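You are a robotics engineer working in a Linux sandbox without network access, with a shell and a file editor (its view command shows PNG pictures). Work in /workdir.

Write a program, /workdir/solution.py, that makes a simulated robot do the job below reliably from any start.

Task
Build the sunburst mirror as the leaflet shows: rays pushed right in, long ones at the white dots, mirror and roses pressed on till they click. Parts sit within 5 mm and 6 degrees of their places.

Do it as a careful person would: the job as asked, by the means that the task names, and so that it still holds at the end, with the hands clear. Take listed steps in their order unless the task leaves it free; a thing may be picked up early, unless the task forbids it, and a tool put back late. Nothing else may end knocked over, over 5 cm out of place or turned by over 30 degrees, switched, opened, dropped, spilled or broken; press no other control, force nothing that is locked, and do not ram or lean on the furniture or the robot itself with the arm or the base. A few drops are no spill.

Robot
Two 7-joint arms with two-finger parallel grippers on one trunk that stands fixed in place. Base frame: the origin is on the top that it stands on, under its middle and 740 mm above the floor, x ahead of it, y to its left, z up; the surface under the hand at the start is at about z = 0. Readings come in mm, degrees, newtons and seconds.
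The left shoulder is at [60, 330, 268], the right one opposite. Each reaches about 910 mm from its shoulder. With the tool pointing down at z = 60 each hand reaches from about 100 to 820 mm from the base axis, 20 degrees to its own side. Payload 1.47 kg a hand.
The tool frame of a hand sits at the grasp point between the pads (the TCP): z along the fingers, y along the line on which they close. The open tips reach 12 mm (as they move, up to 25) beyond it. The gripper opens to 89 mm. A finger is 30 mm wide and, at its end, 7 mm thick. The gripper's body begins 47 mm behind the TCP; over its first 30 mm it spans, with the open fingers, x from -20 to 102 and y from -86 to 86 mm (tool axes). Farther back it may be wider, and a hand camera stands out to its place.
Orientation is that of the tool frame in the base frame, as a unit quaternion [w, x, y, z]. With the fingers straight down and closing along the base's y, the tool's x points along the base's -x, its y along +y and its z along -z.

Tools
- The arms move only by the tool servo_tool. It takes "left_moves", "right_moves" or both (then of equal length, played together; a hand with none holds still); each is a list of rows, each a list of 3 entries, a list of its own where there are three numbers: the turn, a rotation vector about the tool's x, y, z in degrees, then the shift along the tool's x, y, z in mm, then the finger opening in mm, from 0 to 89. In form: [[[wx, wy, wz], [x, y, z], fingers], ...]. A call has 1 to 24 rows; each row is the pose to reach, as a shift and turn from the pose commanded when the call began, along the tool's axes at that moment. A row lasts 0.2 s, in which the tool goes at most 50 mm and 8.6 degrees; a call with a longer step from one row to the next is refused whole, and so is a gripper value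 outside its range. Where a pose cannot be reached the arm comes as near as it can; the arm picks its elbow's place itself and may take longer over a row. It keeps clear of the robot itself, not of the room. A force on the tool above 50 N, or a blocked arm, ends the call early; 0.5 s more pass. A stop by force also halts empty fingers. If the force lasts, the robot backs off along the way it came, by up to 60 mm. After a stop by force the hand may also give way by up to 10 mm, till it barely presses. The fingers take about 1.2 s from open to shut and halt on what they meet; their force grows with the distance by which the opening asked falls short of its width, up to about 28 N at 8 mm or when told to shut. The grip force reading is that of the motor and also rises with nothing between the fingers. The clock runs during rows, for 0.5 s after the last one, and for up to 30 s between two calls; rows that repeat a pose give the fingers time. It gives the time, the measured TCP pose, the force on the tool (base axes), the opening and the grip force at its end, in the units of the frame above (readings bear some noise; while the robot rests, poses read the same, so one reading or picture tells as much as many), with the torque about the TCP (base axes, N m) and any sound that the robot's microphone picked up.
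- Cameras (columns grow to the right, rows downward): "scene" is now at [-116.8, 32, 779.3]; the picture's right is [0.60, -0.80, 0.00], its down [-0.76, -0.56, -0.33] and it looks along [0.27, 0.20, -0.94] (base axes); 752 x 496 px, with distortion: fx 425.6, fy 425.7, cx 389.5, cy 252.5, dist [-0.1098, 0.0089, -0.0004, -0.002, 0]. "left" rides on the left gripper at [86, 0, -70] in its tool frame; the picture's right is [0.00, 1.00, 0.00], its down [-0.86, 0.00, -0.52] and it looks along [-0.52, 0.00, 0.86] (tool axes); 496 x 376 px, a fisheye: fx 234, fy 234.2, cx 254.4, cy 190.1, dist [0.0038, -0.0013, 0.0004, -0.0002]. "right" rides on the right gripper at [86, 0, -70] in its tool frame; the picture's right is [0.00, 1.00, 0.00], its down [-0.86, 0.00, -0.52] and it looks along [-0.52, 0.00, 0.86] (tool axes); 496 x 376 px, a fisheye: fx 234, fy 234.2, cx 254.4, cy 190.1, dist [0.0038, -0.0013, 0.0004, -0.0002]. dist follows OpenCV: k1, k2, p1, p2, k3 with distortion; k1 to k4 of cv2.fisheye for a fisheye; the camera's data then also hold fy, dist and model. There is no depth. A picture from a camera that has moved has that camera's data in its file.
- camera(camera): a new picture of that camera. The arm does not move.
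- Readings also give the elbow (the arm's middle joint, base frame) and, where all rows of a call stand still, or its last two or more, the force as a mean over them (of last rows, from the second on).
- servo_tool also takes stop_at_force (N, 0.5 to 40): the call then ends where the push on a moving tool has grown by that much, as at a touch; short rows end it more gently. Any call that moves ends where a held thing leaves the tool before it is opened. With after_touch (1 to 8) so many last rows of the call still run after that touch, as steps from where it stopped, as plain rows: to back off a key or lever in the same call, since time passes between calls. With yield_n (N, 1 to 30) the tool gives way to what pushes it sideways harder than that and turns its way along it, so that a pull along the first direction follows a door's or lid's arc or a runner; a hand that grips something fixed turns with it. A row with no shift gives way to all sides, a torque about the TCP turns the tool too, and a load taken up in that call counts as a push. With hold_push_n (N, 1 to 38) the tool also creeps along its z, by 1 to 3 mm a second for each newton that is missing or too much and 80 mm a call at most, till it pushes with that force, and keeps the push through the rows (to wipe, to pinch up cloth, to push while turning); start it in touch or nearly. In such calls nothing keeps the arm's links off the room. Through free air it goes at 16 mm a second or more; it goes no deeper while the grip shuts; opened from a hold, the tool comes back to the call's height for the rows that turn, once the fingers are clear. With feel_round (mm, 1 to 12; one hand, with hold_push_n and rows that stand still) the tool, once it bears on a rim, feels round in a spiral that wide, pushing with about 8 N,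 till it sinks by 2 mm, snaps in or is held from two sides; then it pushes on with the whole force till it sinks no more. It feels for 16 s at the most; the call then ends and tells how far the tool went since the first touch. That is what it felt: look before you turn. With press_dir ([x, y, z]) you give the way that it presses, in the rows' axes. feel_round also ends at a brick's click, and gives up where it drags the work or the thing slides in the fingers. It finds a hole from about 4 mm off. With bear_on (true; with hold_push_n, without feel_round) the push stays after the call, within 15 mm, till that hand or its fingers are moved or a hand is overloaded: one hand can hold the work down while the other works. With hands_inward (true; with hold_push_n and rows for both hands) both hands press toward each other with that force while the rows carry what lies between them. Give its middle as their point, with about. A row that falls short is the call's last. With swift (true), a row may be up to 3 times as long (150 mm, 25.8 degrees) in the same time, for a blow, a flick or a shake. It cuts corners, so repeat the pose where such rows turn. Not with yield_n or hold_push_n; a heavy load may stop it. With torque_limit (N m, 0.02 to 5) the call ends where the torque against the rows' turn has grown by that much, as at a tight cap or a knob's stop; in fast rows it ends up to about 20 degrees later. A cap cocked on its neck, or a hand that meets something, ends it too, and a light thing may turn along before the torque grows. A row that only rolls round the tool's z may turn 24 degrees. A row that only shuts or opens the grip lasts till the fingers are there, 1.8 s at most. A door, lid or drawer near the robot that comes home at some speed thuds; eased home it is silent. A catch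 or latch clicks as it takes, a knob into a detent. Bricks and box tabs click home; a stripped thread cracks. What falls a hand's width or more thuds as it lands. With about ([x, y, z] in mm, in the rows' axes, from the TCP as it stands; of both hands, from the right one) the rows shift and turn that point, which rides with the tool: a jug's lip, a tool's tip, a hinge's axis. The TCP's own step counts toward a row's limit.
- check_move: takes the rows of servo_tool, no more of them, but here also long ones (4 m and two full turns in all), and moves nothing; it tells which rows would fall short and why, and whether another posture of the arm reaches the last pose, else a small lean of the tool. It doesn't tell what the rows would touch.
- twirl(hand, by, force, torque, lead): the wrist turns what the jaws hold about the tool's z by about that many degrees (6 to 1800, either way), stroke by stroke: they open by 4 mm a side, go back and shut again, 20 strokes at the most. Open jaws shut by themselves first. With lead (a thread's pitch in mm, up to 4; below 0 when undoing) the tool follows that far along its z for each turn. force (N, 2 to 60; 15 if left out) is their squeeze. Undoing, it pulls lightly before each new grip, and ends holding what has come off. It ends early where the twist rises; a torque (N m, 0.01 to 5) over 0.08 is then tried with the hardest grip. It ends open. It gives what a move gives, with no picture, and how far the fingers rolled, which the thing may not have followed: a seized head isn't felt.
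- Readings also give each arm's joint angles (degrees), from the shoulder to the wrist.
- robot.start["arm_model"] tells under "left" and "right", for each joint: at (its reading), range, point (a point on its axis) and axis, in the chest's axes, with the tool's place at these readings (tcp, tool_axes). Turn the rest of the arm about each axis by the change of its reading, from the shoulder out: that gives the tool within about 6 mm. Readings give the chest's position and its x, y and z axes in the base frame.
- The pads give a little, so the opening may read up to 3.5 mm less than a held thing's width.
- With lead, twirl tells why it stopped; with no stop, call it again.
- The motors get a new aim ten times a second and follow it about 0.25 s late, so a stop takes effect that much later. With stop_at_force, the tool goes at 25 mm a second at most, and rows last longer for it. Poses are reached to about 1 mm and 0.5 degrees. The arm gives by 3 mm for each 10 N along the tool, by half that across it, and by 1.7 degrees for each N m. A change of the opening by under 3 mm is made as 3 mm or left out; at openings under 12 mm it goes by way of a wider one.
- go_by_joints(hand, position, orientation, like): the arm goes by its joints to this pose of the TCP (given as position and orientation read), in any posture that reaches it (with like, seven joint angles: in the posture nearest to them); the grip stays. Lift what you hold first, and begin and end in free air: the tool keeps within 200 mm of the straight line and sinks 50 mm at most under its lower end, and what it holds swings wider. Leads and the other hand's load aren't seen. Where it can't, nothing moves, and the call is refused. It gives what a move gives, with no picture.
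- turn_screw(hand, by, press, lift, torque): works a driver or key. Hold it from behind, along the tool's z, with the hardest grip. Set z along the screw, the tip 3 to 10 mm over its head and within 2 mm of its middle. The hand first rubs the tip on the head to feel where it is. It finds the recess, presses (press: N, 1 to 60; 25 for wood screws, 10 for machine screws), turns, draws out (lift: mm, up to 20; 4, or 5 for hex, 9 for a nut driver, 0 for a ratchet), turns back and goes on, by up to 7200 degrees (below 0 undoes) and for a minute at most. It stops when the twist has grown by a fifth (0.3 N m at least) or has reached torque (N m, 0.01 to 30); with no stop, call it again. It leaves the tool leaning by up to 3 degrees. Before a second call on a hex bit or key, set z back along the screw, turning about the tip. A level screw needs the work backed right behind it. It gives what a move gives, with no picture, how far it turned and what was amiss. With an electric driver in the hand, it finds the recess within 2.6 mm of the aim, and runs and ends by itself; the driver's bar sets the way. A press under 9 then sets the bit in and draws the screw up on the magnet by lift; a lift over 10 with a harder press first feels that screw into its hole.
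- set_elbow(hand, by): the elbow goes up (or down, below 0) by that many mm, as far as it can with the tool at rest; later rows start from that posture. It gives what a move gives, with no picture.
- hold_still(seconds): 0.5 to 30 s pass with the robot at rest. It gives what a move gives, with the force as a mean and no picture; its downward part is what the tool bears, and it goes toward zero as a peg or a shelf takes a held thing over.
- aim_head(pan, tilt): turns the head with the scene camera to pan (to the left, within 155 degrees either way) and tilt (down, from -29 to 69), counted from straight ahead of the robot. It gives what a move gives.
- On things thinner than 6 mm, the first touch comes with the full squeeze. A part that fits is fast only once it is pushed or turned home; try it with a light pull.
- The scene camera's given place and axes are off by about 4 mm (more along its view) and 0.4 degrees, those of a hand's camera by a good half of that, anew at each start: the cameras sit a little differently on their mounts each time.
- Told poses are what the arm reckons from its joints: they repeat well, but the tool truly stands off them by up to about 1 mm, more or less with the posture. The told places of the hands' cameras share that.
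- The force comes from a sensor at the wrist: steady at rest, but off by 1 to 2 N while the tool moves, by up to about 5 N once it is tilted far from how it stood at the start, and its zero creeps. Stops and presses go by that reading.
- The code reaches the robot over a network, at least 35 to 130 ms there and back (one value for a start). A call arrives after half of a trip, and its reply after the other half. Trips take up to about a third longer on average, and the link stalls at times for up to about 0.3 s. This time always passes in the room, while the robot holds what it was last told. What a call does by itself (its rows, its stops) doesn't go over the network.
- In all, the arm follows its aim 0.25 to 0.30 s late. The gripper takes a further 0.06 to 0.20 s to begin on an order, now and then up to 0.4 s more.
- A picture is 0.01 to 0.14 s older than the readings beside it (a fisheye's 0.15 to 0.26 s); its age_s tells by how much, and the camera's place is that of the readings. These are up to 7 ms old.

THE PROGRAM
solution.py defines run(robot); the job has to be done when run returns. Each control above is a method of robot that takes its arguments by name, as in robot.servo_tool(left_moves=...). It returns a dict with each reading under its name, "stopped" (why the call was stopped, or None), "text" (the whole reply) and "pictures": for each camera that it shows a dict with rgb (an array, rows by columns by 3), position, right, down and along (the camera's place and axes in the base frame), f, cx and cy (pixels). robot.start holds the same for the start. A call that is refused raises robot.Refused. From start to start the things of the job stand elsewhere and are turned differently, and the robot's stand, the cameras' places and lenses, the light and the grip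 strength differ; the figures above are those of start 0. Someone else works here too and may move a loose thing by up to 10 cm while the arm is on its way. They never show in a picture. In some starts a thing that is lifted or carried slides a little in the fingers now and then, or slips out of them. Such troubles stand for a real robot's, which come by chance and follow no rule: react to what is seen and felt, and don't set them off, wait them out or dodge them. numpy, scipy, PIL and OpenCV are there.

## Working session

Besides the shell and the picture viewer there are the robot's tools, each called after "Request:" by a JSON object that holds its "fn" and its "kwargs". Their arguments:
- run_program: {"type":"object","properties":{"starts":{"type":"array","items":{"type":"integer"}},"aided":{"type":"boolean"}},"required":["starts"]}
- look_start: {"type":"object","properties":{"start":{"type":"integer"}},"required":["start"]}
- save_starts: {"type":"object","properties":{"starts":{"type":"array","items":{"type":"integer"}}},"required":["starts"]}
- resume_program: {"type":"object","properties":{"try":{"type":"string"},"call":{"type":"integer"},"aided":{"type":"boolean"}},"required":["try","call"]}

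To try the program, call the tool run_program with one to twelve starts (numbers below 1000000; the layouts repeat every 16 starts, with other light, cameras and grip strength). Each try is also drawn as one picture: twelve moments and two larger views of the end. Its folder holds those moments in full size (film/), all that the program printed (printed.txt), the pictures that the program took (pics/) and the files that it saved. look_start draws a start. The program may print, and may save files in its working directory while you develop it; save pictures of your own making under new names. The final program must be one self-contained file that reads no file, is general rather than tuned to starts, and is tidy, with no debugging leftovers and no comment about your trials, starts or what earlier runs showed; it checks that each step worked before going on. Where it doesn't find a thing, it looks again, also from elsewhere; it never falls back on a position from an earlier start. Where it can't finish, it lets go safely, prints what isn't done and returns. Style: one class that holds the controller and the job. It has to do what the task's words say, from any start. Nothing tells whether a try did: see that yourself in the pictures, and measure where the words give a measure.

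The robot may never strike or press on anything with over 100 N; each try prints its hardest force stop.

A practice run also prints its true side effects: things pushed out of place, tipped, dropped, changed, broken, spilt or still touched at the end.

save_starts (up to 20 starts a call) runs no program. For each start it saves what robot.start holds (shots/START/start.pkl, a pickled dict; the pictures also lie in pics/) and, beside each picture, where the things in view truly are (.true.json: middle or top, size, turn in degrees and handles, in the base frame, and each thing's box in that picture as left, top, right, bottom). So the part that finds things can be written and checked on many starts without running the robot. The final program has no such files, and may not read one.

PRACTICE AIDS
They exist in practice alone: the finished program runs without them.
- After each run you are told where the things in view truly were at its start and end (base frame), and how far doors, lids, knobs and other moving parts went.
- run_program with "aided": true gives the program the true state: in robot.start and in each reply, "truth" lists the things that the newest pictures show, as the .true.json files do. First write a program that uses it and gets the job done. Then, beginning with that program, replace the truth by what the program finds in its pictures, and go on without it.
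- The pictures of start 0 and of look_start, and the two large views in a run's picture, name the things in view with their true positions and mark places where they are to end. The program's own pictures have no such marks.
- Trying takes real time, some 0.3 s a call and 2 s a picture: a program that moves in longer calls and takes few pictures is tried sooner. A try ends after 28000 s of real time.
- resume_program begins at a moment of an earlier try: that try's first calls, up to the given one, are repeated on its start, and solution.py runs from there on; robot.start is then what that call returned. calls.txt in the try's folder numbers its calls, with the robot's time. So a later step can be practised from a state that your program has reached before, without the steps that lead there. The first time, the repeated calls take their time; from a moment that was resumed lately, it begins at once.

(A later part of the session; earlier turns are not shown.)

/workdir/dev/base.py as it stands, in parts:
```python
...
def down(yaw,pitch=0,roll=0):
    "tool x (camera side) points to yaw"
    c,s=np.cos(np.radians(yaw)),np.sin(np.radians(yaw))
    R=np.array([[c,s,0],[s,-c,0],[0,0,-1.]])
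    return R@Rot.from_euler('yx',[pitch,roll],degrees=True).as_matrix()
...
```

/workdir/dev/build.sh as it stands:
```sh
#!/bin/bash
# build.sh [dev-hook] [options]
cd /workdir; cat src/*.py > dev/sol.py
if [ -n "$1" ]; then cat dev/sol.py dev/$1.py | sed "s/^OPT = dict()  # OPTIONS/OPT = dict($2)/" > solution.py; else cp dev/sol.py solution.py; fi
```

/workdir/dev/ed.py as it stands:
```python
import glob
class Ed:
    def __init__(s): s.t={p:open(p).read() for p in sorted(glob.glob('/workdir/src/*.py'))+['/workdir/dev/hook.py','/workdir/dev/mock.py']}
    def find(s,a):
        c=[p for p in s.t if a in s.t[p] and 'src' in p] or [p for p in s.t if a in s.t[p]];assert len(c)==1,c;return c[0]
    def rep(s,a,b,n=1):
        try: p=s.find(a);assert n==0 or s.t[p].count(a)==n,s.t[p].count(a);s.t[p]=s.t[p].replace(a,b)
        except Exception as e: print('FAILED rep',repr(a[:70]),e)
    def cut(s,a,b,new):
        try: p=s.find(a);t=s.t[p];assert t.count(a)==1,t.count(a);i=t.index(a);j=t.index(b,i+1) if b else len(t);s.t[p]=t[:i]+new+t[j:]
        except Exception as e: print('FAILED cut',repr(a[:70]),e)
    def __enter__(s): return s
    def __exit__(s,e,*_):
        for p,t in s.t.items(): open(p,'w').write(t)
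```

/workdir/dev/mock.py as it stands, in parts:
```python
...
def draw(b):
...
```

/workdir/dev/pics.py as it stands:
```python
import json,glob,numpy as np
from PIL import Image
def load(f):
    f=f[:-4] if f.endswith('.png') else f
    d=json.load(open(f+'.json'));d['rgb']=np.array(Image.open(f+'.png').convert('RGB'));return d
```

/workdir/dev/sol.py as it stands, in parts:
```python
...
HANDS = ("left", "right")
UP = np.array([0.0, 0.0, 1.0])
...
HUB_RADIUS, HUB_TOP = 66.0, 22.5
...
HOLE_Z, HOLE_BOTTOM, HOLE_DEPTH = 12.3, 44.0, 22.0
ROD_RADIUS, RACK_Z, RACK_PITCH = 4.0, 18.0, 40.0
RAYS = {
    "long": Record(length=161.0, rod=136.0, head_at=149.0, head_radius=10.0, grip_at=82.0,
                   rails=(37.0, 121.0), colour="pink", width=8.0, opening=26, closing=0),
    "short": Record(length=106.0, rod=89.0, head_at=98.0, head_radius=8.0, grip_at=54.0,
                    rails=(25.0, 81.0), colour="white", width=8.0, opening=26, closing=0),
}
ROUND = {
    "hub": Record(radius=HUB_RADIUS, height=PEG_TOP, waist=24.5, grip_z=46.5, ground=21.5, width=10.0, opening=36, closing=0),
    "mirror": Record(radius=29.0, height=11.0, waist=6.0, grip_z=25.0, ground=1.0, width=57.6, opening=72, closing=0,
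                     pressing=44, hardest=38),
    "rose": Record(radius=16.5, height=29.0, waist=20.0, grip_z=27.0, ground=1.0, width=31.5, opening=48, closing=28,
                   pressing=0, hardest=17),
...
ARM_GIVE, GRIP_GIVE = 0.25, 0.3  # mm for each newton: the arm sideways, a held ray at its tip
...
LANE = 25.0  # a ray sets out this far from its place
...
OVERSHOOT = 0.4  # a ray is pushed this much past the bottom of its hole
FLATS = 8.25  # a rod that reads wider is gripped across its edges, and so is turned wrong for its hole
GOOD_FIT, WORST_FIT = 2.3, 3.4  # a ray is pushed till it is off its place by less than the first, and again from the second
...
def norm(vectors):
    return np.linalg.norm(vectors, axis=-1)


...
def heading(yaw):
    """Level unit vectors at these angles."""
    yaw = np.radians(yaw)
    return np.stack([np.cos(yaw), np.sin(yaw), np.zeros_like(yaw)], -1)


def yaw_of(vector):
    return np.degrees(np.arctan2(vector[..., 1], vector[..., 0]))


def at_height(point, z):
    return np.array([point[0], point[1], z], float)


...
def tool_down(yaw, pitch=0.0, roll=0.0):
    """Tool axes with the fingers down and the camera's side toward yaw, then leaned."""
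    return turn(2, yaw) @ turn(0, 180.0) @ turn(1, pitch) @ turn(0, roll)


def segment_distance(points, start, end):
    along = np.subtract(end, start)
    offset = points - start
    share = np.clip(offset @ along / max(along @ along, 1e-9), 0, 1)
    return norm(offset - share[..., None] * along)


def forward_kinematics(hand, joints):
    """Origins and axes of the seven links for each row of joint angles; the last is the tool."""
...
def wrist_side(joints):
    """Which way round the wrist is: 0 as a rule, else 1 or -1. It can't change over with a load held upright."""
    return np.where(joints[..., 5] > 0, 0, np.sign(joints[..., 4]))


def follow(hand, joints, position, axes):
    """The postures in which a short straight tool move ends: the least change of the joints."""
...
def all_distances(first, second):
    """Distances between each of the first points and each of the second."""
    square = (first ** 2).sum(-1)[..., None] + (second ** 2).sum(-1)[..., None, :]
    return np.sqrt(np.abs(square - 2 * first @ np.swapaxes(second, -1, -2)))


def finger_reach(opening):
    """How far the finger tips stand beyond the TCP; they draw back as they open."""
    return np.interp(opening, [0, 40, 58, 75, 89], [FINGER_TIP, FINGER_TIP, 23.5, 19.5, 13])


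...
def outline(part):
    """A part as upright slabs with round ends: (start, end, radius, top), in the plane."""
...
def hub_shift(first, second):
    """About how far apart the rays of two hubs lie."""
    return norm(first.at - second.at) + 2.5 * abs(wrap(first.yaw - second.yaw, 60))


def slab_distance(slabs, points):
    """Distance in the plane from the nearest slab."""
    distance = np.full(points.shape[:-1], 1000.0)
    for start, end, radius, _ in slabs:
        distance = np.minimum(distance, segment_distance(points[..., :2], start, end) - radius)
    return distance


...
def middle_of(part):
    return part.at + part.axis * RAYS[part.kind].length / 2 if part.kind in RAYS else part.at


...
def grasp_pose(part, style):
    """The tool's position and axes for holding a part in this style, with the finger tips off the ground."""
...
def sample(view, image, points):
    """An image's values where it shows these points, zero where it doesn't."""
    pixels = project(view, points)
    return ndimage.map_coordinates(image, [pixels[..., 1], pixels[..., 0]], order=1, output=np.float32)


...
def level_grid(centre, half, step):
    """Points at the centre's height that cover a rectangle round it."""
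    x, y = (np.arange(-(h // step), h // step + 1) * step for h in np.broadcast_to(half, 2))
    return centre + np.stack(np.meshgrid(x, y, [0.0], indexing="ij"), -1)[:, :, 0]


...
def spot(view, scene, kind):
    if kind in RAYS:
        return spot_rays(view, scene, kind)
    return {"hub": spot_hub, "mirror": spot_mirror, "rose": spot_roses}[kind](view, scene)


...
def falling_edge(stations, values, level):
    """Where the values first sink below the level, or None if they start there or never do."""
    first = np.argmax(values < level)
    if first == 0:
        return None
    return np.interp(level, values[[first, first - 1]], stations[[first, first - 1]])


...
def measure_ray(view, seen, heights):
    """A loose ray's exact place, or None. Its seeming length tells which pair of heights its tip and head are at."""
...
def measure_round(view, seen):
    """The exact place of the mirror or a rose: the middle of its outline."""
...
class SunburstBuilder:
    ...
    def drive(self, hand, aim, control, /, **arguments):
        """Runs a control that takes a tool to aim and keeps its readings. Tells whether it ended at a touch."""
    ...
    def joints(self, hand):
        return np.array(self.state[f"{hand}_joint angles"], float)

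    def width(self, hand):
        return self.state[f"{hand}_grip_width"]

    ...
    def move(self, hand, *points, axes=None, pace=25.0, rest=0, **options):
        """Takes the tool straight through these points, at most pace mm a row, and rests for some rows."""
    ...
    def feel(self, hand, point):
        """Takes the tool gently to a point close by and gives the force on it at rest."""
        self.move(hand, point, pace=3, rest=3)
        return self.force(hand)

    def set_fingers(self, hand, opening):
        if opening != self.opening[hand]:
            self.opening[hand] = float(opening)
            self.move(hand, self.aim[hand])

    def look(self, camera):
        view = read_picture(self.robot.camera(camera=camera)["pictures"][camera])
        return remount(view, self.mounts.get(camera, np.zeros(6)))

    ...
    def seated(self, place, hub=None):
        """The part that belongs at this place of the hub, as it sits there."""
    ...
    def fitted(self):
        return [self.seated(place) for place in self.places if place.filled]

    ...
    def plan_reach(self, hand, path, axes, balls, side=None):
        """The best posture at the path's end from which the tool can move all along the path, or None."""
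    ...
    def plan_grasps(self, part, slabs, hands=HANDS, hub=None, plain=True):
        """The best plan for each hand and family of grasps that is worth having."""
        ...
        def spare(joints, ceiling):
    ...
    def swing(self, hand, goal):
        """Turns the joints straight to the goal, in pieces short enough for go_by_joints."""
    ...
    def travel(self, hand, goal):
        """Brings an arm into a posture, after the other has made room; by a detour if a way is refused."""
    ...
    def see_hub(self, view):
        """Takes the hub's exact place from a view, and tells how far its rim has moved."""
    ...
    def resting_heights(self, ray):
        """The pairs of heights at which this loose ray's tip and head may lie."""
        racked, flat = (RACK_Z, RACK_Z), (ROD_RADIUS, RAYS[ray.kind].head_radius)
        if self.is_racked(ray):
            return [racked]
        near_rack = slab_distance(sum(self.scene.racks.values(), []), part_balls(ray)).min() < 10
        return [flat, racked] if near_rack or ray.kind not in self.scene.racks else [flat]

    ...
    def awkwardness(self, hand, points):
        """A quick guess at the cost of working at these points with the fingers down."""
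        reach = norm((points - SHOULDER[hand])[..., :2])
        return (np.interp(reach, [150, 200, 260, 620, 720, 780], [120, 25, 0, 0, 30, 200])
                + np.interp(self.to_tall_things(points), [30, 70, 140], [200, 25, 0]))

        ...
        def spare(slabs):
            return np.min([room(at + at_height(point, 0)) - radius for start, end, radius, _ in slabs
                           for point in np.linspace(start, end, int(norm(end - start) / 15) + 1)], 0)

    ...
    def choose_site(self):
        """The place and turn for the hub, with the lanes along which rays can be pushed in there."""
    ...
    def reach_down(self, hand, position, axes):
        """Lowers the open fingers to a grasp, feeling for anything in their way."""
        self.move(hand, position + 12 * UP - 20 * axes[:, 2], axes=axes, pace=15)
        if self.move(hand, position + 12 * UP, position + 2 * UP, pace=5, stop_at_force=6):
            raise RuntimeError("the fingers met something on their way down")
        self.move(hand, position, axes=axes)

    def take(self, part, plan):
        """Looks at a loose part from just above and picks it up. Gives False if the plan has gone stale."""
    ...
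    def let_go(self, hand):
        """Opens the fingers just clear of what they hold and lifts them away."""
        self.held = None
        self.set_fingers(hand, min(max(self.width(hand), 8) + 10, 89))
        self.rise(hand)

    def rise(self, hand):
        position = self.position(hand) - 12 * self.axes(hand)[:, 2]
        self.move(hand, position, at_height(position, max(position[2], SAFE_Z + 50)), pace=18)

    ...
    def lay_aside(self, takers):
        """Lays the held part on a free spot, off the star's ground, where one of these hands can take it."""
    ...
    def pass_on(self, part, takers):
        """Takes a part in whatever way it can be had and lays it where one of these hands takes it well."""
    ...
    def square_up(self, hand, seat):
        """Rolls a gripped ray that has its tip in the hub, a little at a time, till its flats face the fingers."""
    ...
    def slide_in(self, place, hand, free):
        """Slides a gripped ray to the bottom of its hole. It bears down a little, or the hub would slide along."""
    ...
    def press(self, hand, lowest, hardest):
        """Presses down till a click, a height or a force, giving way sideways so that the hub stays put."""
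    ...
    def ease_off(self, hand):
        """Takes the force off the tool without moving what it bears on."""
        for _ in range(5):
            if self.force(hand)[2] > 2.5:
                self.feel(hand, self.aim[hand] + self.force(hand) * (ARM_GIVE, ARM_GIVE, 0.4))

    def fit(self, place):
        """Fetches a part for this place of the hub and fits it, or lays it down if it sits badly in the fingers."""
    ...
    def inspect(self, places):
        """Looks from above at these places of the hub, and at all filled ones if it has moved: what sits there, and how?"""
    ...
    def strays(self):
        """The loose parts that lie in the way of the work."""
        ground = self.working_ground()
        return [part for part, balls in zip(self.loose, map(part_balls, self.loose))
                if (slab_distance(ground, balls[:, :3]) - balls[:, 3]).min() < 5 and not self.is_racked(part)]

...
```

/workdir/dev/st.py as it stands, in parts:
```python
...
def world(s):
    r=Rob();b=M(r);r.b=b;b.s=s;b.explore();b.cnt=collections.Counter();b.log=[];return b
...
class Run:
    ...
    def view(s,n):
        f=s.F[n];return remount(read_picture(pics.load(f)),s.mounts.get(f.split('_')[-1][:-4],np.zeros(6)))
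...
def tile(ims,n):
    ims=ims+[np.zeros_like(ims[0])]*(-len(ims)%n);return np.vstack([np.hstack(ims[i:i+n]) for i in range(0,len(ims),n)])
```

```bash
cd /workdir; cat > /tmp/e1.py <<'E'
from ed import Ed
with Ed() as e:
    # ---- vision
    e.cut('def measure_round(', 'def find_racks', '''def measure_mirror(view, near):
    """The exact place of a level mirror near this point, from its ring of gold beads; or None."""
    ways = heading(np.arange(0, 360, 4))
    for half, step in ((14, 1.0), (1.5, 0.25)):
        grid = level_grid(near, half, step).reshape(-1, 3)
        beads, glass = (sample(view, view.gold, grid[:, None] + BEAD_Z * UP + radius * ways).mean(1)
                        for radius in (BEAD_RING, BEAD_RING - 3))
        near = grid[(beads - glass).argmax()]
    return near if (beads - glass).max() > 0.3 else None


def measure_rose(view, near):
    """The exact place of a rose that stands near this point: the middle of its petals."""
    centre = near + PETALS_Z * UP
    for _ in range(4):
        grid = level_grid(centre, 23, 0.5)
        weight = sample(view, view.rose, grid) * (norm(grid - centre) < 23) + 1e-9
        centre = np.tensordot(weight, grid, 2) / weight.sum()
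    return centre - PETALS_Z * UP


def measure_socket(view, near):
    """The exact place of a held rose, from the edge of its green socket that faces the camera; or None."""
    stations, way = np.arange(18, -4, -0.25), heading(yaw_of(view.eye - near))
    green = sample(view, view.green, near + stations[:, None] * way)
    edge = falling_edge(stations, 1 - green, 0.5) if green.sum() > 8 else None
    return None if edge is None else near + (edge - SOCKET_RADIUS) * way


''')
    e.rep('ROD_RADIUS, RACK_Z, RACK_PITCH = 4.0, 18.0, 40.0\n', 'ROD_RADIUS, RACK_Z, RACK_PITCH = 4.0, 18.0, 40.0\nBEAD_RING, BEAD_Z = 26.7, 12.4\nSOCKET_RADIUS, PETALS_Z = 8.7, 23.5\n')
    e.rep('''    return gap, (middle_of(lying)''', '''    return gap + ray.glare, (middle_of(lying)''')
    e.rep('not -6 < gap < HOLE_DEPTH - 1:', 'not -6 < gap + ray.glare < LANE - 1:')
    e.rep('colour="pink", ', 'colour="pink", glare=0.2, ')
    e.rep('colour="white", ', 'colour="white", glare=1.4, ')
    e.rep('finger_reach(opening) - 2.5 * (part.kind in RAYS)', 'finger_reach(opening) - (part.kind in RAYS)')
    e.cut('        seen = min(spot(view, self.scene, part.kind), key', '    def resting_heights', '''        for seen in spot(view, self.scene, part.kind):
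            if norm((middle_of(seen) - middle_of(part))[:2]) > (20 if self.is_racked(part) else 32):
                continue
            if part.kind in RAYS:
                seen = measure_ray(view, seen, self.resting_heights(seen))
            else:
                seen.at = (measure_rose if part.kind == "rose" else measure_mirror)(view, seen.at)
            if seen and seen.at is not None:
                moved = max(norm(seen.at - part.at), norm(middle_of(seen) - middle_of(part)))
                vars(part).update(vars(seen))
                self.align_rack(part)
                return moved
        raise RuntimeError(f"a part ({part.kind}) is not where it was")

    def rack_offset(self, ray):
        """The shift along a ray that would bring it onto the rails of its rack."""
        start, end, *_ = self.scene.racks[ray.kind][0]
        way = heading(yaw_of(end - start) - 90)
        return way * (way @ (at_height(start, 0) - ray.at) - RAYS[ray.kind].rails[0])

    def is_racked(self, part):
        if part.kind not in self.scene.racks:
            return False
        crossings = part.at + np.multiply.outer(RAYS[part.kind].rails, part.axis)
        return all(slab_distance([rail], at) < 8 for rail, at in zip(self.scene.racks[part.kind], crossings))

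    def align_rack(self, part):
        """Takes a rack's place from a ray that was measured in it, and the other rays' places from the rack."""
        if self.is_racked(part):
            shift = self.rack_offset(part)[:2]
            self.scene.racks[part.kind] = [(start - shift, end - shift, *size)
                                           for start, end, *size in self.scene.racks[part.kind]]
        for ray in filter(self.is_racked, self.loose):
            ray.at = at_height(ray.at + self.rack_offset(ray), RACK_Z)

''')
    e.cut('''    def is_racked(self, part):
        if part.kind not in self.scene.racks:
            return False
        return slab_distance(self.scene''', '    def choose_site', '')
    e.rep('''            self.site = self.choose_site()
''', '''            self.site = self.choose_site()
        self.align_rack(self.hub)
''')
    # ---- planning
    e.rep('''other_balls.radius + 22]])''', '''
                                          other_balls.radius + np.where(other_balls.link, 22, 4)]])''')
    e.rep('''cost = 30 * np.exp(-np.maximum(spare, 0) / 16).sum(1) +''', '''cost = 30 * np.exp(-np.maximum(spare, -12) / 16).sum(1) +''')
    e.rep('good = (spare.min(1) > 0) &', 'good = (spare > -LEEWAY).all(1) &')
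    e.rep('CAMERA_AT = np', 'LEEWAY = np.array([12, 0, 0, 0, 27, 8])  # how much of each of the clearances may be given up at need\nCAMERA_AT = np')
    e.cut('        for spread, margin, ceiling in ((0, 15', '    def swing', '''        for margin, ceiling, rounds in ((15, 170, 12), (12, 240, 16), (6, 420, 24), (0, 900, 60)):
            ends = spare(np.array([start, goal]), ceiling)

            def clear(joints):
                away = np.abs(joints[:, None] - [start, goal]).max(2)
                wanted = np.minimum(margin, (ends - 3 + 0.15 * away[..., None]).min(1))
                return (spare(joints, ceiling) >= wanted).all(1)

            def steady(joints):
                origins, frames = forward_kinematics(hand, joints)
                level = np.c_[origins[:, -1, :2], np.clip(origins[:, -1, 2], 125, ceiling)]
                return follow(hand, joints, level, tool_down(yaw_of(frames[:, -1, :, 0])))

            route = find_route(start, goal, clear, steady, self.random, rounds, direct)
            if route:
                return route
        raise RuntimeError(f"the {hand} arm has no clear way")

''')
    e.rep('def capsule_balls(', '''def find_route(start, goal, clear, steady, random, rounds, direct):
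    """Postures that lead from start to goal by clear, straight legs, or None. Two random trees grow till they meet."""
    def joined(first, second):
        way = np.linspace(first, second, int(norm(second - first) / 3.5) + 3)
        return clear(way[2::8]).all() and clear(way).all()

    if direct and joined(start, goal):
        return [goal]
    trees = [[start]], [[goal]]  # each branch lists the postures that lead to its tip
    for _ in range(rounds):
        for tree, other in (trees, trees[::-1]):
            tips = np.array([branch[-1] for branch in tree])
            aims = random.choice([branch[-1] for branch in other], 60)
            aims = aims + random.normal(0, 1, (60, 7)) * random.choice([10, 50, 150, 400], (60, 1))
            roots = all_distances(aims, tips).argmin(1)
            steps = aims - tips[roots]
            shoots = tips[roots] + steps * random.uniform(8, 45, (60, 1)) / norm(steps)[:, None]
            shoots[:40] += np.clip(steady(shoots[:40]) - shoots[:40], -12, 12)
            grown = clear(np.linspace(tips[roots], shoots, 4)[1:].reshape(-1, 7)).reshape(3, -1).all(0)
            tree += [tree[root] + [shoot] for root, shoot in zip(roots[grown], shoots[grown])]
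        gaps = all_distances(*(np.array([branch[-1] for branch in tree]) for tree in trees))
        for i in np.argsort(gaps.min(1) * random.uniform(1, 1.5, len(gaps)))[:6]:
            out, back = trees[0][i], trees[1][gaps[i].argmin()]
            if not joined(out[-1], back[-1]):
                continue
            nodes, route = out + back[::-1], [0]
            while route[-1] not in (None, len(nodes) - 1):
                ahead = range(len(nodes) - 1 if direct or route[-1] else len(nodes) // 2, route[-1], -1)
                route.append(next((k for k in ahead if joined(nodes[route[-1]], nodes[k])), None))
            if route[-1]:
                return [nodes[k] for k in route[1:]]
    return None


def capsule_balls(''')
    e.rep('from scipy.sparse.csgraph import dijkstra\n', '')
    e.cut('''        if segment_distance(track, track[0], track[-1]).max() > 120''', '    def travel', '''        bulge, sag = segment_distance(track, track[0], track[-1]).max(), track[[0, -1], 2].min() - track[:, 2].min()
        if bulge < 120 and sag < 30:
            orientation = np.roll(Rotation.from_matrix(frames[-1, -1]).as_quat(), 1)
            try:
                self.drive(hand, track[-1], "go_by_joints", hand=hand, position=track[-1].tolist(),
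                           orientation=orientation.tolist(), like=goal.tolist())
                return
            except self.robot.Refused:
                if not splits or np.abs(goal - start).max() < 20:
                    raise
        if not splits:
            raise RuntimeError(f"the {hand} arm doesn't take the postures asked of it")
        self.swing(hand, (start + goal) / 2, splits - 1)
        self.swing(hand, goal, splits - 1)

''')
    e.rep('def swing(self, hand, goal):', 'def swing(self, hand, goal, splits=5):')
    # ---- laying aside for the grasps that are wanted
    e.rep('''    def lay_aside(self, takers):
        """Lays the held part on a free spot, off the star's ground, where one of these hands can take it."""
        part, giver = self.held.part, self.held.hand''', '''    def lay_aside(self, goals=None):
        """Lays the held part on a free spot, off the star's ground, where it can be taken to suit one of the goals."""
        part, giver = self.held.part, self.held.hand
        takers = [cheapest(goals).hand if goals else min(HANDS, key=lambda hand: self.awkwardness(hand, self.site.at))]''')
    e.rep('''            retakes = plan and self.plan_grasps(laid, slabs, takers)
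            if retakes:
                options.append((cost[i] + plan.cost + min(retake.cost for retake in retakes.values()), laid, plan))''',
 '''            retake = plan and cheapest(self.plan_grasps(laid, slabs, takers), goals)
            if retake:
                options.append((cost[i] + plan.cost + retake.cost, laid, plan))''')
    e.rep('def grasp_styles(', '''def cheapest(plans, goals=None):
    """The cheapest of these plans or None; with goals, of those that lead on to one, its cost included."""
    if goals:
        plans = {key: Record(**{**vars(plans[key]), "cost": plans[key].cost + goals[key].cost}, goal=goals[key])
                 for key in plans if key in goals}
    return min(plans.values(), key=lambda plan: plan.cost, default=None)


def grasp_styles(''')
    e.cut('    def pass_on(', '    def set_hub', '''    def pass_on(self, part, goals=None):
        """Takes a part in whatever way it can be had and lays it where it can be taken well."""
        for _ in range(4):
            plan = cheapest(self.plan_grasps(part, self.slabs(without=part), plain=False))
            if not plan:
                break
            if self.take(part, plan):
                return self.lay_aside(goals)
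        raise RuntimeError(f"a part ({part.kind}) is out of reach")

    def fetch(self, parts, goals):
        """Gets one of these parts into a hand in a way that suits one of the goal plans, which it returns."""
        def direct(part):
            return cheapest(self.plan_grasps(part, self.slabs(without=part), {hand for hand, _ in goals}), goals)

        def indirect_cost(part):
            plan = cheapest(self.plan_grasps(part, self.slabs(without=part), plain=False))
            return plan.cost + DETOUR + cheapest(goals).cost if plan else np.inf

        part = min(parts, key=lambda part: getattr(direct(part), "cost", None) or indirect_cost(part))
        passed = False
        for _ in range(6):
            plan = direct(part)
            if not plan or not passed and plan.cost > indirect_cost(part):
                self.pass_on(part, goals)
                passed = True
            elif self.take(part, plan):
                goal = plan.goal
                reach = self.plan_reach(goal.hand, goal.path, goal.axes, goal.balls, wrist_side(self.joints(goal.hand)))
                if reach:
                    return Record(**vars(reach), style=goal.style)
                self.lay_aside(goals)
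        raise RuntimeError(f"a part ({part.kind}) could not be taken")

''')
    e.rep('PATIENCE = 18', 'DETOUR = 55.0  # the cost of laying a part down to take it anew\nPATIENCE = 18')
    e.rep('self.lay_aside([goal.hand])', 'self.lay_aside(goals)')
    e.rep('self.lay_aside(HANDS)', 'self.lay_aside()')
    e.rep('self.pass_on(self.strays()[0], [min(HANDS, key=lambda hand: self.awkwardness(hand, self.site.at))])', 'self.pass_on(self.strays()[0])')
    e.rep('''        goal = self.fetch(parts, self.plan_grasps(self.seated(place), self.slabs(without=self.hub), hub=self.hub))
''', '''        goals = self.plan_grasps(self.seated(place), self.slabs(without=self.hub), hub=self.hub)
        if not goals:
            self.site.slack = min(self.site.slack, 4.0)
            raise RuntimeError(f"the place for a part ({place.kind}) is out of reach")
        goal = self.fetch(parts, goals)
''')
    e.rep('turning=turning[i],\n', 'turning=turning[i],\n                       slack=np.clip(tightest[i] - 20, 8, 30),\n')
    e.rep('hub_shift(self.hub, self.site) > 10 or', 'hub_shift(self.hub, self.site) > self.site.slack or')
    # ---- fitting
    e.cut('    def touch_down(', '    def square_up', '''    def held_point(self):
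        """Where the readings put the tip of the held ray, or the foot of another held part."""
        return self.position(self.held.hand) + self.axes(self.held.hand) @ self.held.at

    def touch_down(self, expected, free):
        """Lowers the held ray till its tip touches, and tells how far above the expected point that is."""
        hand = self.held.hand
        aim = self.aim[hand] + expected - self.held_point()
        for height in np.arange(2.5, -5, -0.9):
            push = (self.feel(hand, aim + height * UP) - free)[2]
            if push > 0.6:
                return (self.held_point() - expected)[2] + GRIP_GIVE * push
        return -np.inf

    def line_up(self, mouth, seat, free):
        """Brings the held ray's tip exactly to this point, with its head off the table."""
        hand = self.held.hand
        for _ in range(4):
            miss, axes = mouth - self.held_point(), self.axes(hand)
            if (self.force(hand) - free)[2] > 1:
                raised = Rotation.from_rotvec(1.5 * np.cross(seat.axis, UP), degrees=True).as_matrix() @ axes
                self.move(hand, self.aim[hand] + (axes - raised) @ self.held.at, axes=raised, rest=3)
            elif norm(np.cross(miss, seat.axis)) > 0.8:
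                self.feel(hand, self.aim[hand] + 0.8 * miss)
            else:
                break

    def insert_ray(self, place, hand, axes):
        """Feels for the hub's top with the held ray's tip, which gives the hole's height, and pushes the ray in."""
        seat, tip = self.seated(place), axes @ self.held.at
        on_top = at_height(seat.at + (HOLE_DEPTH - 7) * seat.axis, HUB_TOP + ROD_RADIUS)
        self.move(hand, on_top - tip + 55 * UP, on_top - tip + 10 * UP, axes=axes, pace=16, rest=4)
        free = self.force(hand)
        error = self.touch_down(on_top, free)
        if abs(error) > 3.5:
            return False
        mouth, raised = seat.at + LANE * seat.axis + error * UP, self.aim[hand] + 5 * UP
        over_mouth = at_height(mouth - tip, raised[2])
        self.move(hand, raised, raised, over_mouth, over_mouth, over_mouth, mouth - tip, pace=6, rest=3)
        self.line_up(mouth, seat, free)
        place.filled, place.gap, self.held = True, LANE, None
        if self.width(hand) > FLATS:
            self.advance(place, hand, HOLE_DEPTH - FUNNEL_DEPTH / 2)
            self.square_up(hand, seat)
        self.slide_in(place, hand, free)
        return True

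    def advance(self, place, hand, gap):
        """Slides the gripped ray along its hole till it stands out by this much."""
        self.move(hand, self.aim[hand] + (gap - place.gap) * self.seated(place).axis, pace=1.5, rest=3)
        place.gap = gap

''')
    e.cut('''        seat = self.seated(place)
        self.square_up(hand, seat)
        for _ in range(5):''', '    def press(', '''        depth = HOLE_DEPTH - place.gap
        if depth < FUNNEL_DEPTH:
            if depth > 0:
                self.feel(hand, self.aim[hand] + FUNNEL_SLOPE * (FUNNEL_DEPTH - depth) * UP)
            self.advance(place, hand, HOLE_DEPTH - FUNNEL_DEPTH)
        for _ in range(5):
            load = (self.force(hand) - free)[2]
            if 0.4 < load < 2.8:
                break
            self.feel(hand, self.aim[hand] + np.clip(0.45 * (load - 1.4), -1, 1) * UP)
        self.advance(place, hand, -OVERSHOOT)
        self.let_go(hand)
        self.check([place])

    def push_in(self, place):
        """Grips a ray that sits askew or not right in and slides it home; one that is barely in is drawn out."""
        self.check([place])
        if place.home:
            return
        ray = self.seated(place)
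        slabs = [slab for slab in self.slabs(without=self.hub) if slab_distance(outline(ray), slab[1]) > 0]
        plan = cheapest(self.plan_grasps(ray, slabs, hub=self.hub))
        if not plan:
            raise self.out_of_reach(place)
        self.set_fingers(plan.hand, RAYS[place.kind].opening)
        self.travel(plan.hand, plan.joints)
        if self.see_hub(self.look(plan.hand)) > 12:
            raise RuntimeError("the hub has moved")
        ray = self.seated(place)
        position, axes = grasp_pose(ray, plan.style)
        self.reach_down(plan.hand, position + place.gap * ray.axis, axes)
        free = self.feel(plan.hand, self.aim[plan.hand])
        self.set_fingers(plan.hand, 0)
        if place.gap < HOLE_DEPTH - 5:
            self.square_up(plan.hand, ray)
            self.slide_in(place, plan.hand, free)
        else:
            self.advance(place, plan.hand, LANE + 2)
            self.let_go(plan.hand)
            place.filled, ray.at = False, ray.at + place.gap * ray.axis
            self.loose.append(ray)

    def out_of_reach(self, place):
        """The trouble to raise when a place can't be reached. From then on the hub is kept closer to its site."""
        self.site.slack = 4.0
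        return RuntimeError(f"the place for a part ({place.kind}) is out of reach")

''')
    e.rep('''            self.site.slack = min(self.site.slack, 4.0)
            raise RuntimeError(f"the place for a part ({place.kind}) is out of reach")''', '            raise self.out_of_reach(place)')
    e.cut('    def press(', '    def fit(', '''    def press(self, hand, home, hardest):
        """Presses down till a click, and eases off. Tells how far above the height home the tool came to rest.

        Only the last few mm take the hardest force. The tool gives way sideways, so that the hub stays put.
        """
        free, lag = self.force(hand), self.aim[hand] - self.position(hand)
        force, self.clicked = np.zeros(3), False
        for _ in range(45):
            short = self.position(hand)[2] - home
            if self.clicked or short < -5 or force[2] > (hardest if short < 5 else 6):
                break
            force = self.feel(hand, self.aim[hand] + at_height(ARM_GIVE * force * (force[2] > 1.5), -2.0)) - free
        self.feel(hand, self.position(hand) + lag)
        return short

    def press_on(self, place, hand, axes):
        """Sets the held mirror or rose on its peg and presses it down."""
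        home = self.seated(place).at - axes @ self.held.at
        self.move(hand, home + 55 * UP, home + 15 * UP, axes=axes, pace=14)
        self.feel(hand, self.aim[hand] + self.seated(place).at + 12 * UP - self.held_point())
        short = self.press(hand, home[2], 30)
        place.home, place.filled = self.clicked, self.clicked or short < 5
        if place.filled:
            self.let_go(hand)
            self.check([place])
        return place.filled

''')
    e.rep('''        if held.part.kind in ROUND:
            return True
''', '''        if held.part.kind in ROUND:
            seen = (measure_socket if held.part.kind == "rose" else measure_mirror)(view, self.held_point())
            slid = 0 if seen is None else (seen - self.held_point()) @ axes[:, 0]
            held.at[0] += 0.7 * slid
            return abs(slid) < 5
''')
    e.rep('''        plan = min(self.plan_grasps(part, []).values(), key=lambda plan: plan.cost, default=None)
        if not plan:
            raise RuntimeError(f"the place for a part ({place.kind}) is out of reach")''', '''        plan = cheapest(self.plan_grasps(part, []))
        if not plan:
            raise self.out_of_reach(place)''')
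    e.rep('''        place.home = self.press(hand, top[2] - 6, lambda z: shape.hardest) or self.position(hand)[2] < top[2] + 1
        self.ease_off(hand)
        self.rise(hand)
        self.inspect([place])
''', '''        place.home = self.press(hand, top[2], shape.hardest) < 1 or self.clicked
        self.rise(hand)
        self.check([place])

    def check(self, places):
        """Inspects these places, and makes sure that no part has left the hub."""
        count = len(self.fitted())
        self.inspect(places)
        if len(self.fitted()) != count:
            raise RuntimeError("the hub doesn't hold what it should")
''')
    e.rep('''self.inspect([place for place in self.places if place.filled or place.kind == "mirror"])''', '''self.check([place for place in self.places if place.filled or place.kind == "mirror"])''')
    e.rep('''            self.inspect([place for place in self.places if place.filled])''', '''            self.check([place for place in self.places if place.filled])''')
    e.rep("ENTRY = 7.0  # at this depth a ray's tip is past the funnel of its hole\n", '')
    e.rep('OVERSHOOT = 0.4 ', 'OVERSHOOT = 0.2 ')
    e.rep('HOLE_Z, HOLE_BOTTOM, HOLE_DEPTH = 12.3, 44.0, 22.0\n', 'HOLE_Z, HOLE_BOTTOM, HOLE_DEPTH = 12.3, 44.0, 22.0\nFUNNEL_DEPTH, FUNNEL_SLOPE = 12.0, 0.2\n')
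    e.rep('GOOD_FIT, WORST_FIT = 2.3, 3.4', 'GOOD_FIT, WORST_FIT = 2.5, 3.2')
E
dev/py /tmp/e1.py; dev/build.sh; cat > /tmp/w4.py <<'E'
from st import *
ims=[]
for s in map(int,sys.argv[1:]):
    b=world(s);t=time.time()
    try: b.site=b.choose_site()
    except RuntimeError as e: print(s,e);ims.append(draw(b));continue
    b.hub.at,b.hub.yaw=b.site.at,b.site.yaw;b.loose=[]
    for p,g in zip(b.places,b.site.grounds): p.filled=p.angle in b.site.lanes
    print(s,b.site.at,b.site.yaw,round(b.site.cost),[(p.angle,np.round(g)) for p,g in zip(b.places,b.site.grounds) if not p.filled],round(time.time()-t));ims.append(draw(b))
cv2.imwrite('/tmp/m.png',tile(ims,2))
E
dev/py /tmp/w4.py 4 6 8 12 13 14 15 9
```

```text
4 [-62 700 0] 28.5 1138 [(330, np.float64(inf))] 11
6 [-24 798 0] 50.0 1269 [(120, np.float64(inf)), (90, np.float64(inf))] 10
8 there is no room to build
12 [408 314 0] 3.0 961 [(0, np.float64(inf)), (210, np.float64(inf))] 15
13 [18 762 0] 53.0 1297 [(120, np.float64(inf)), (90, np.float64(inf))] 13
14 [96 734 0] 22.0 180 [] 12
15 [242 -796 0] 31.5 889 [(90, np.float64(inf))] 12
9 [390 256 0] 38.0 178 [] 19
```

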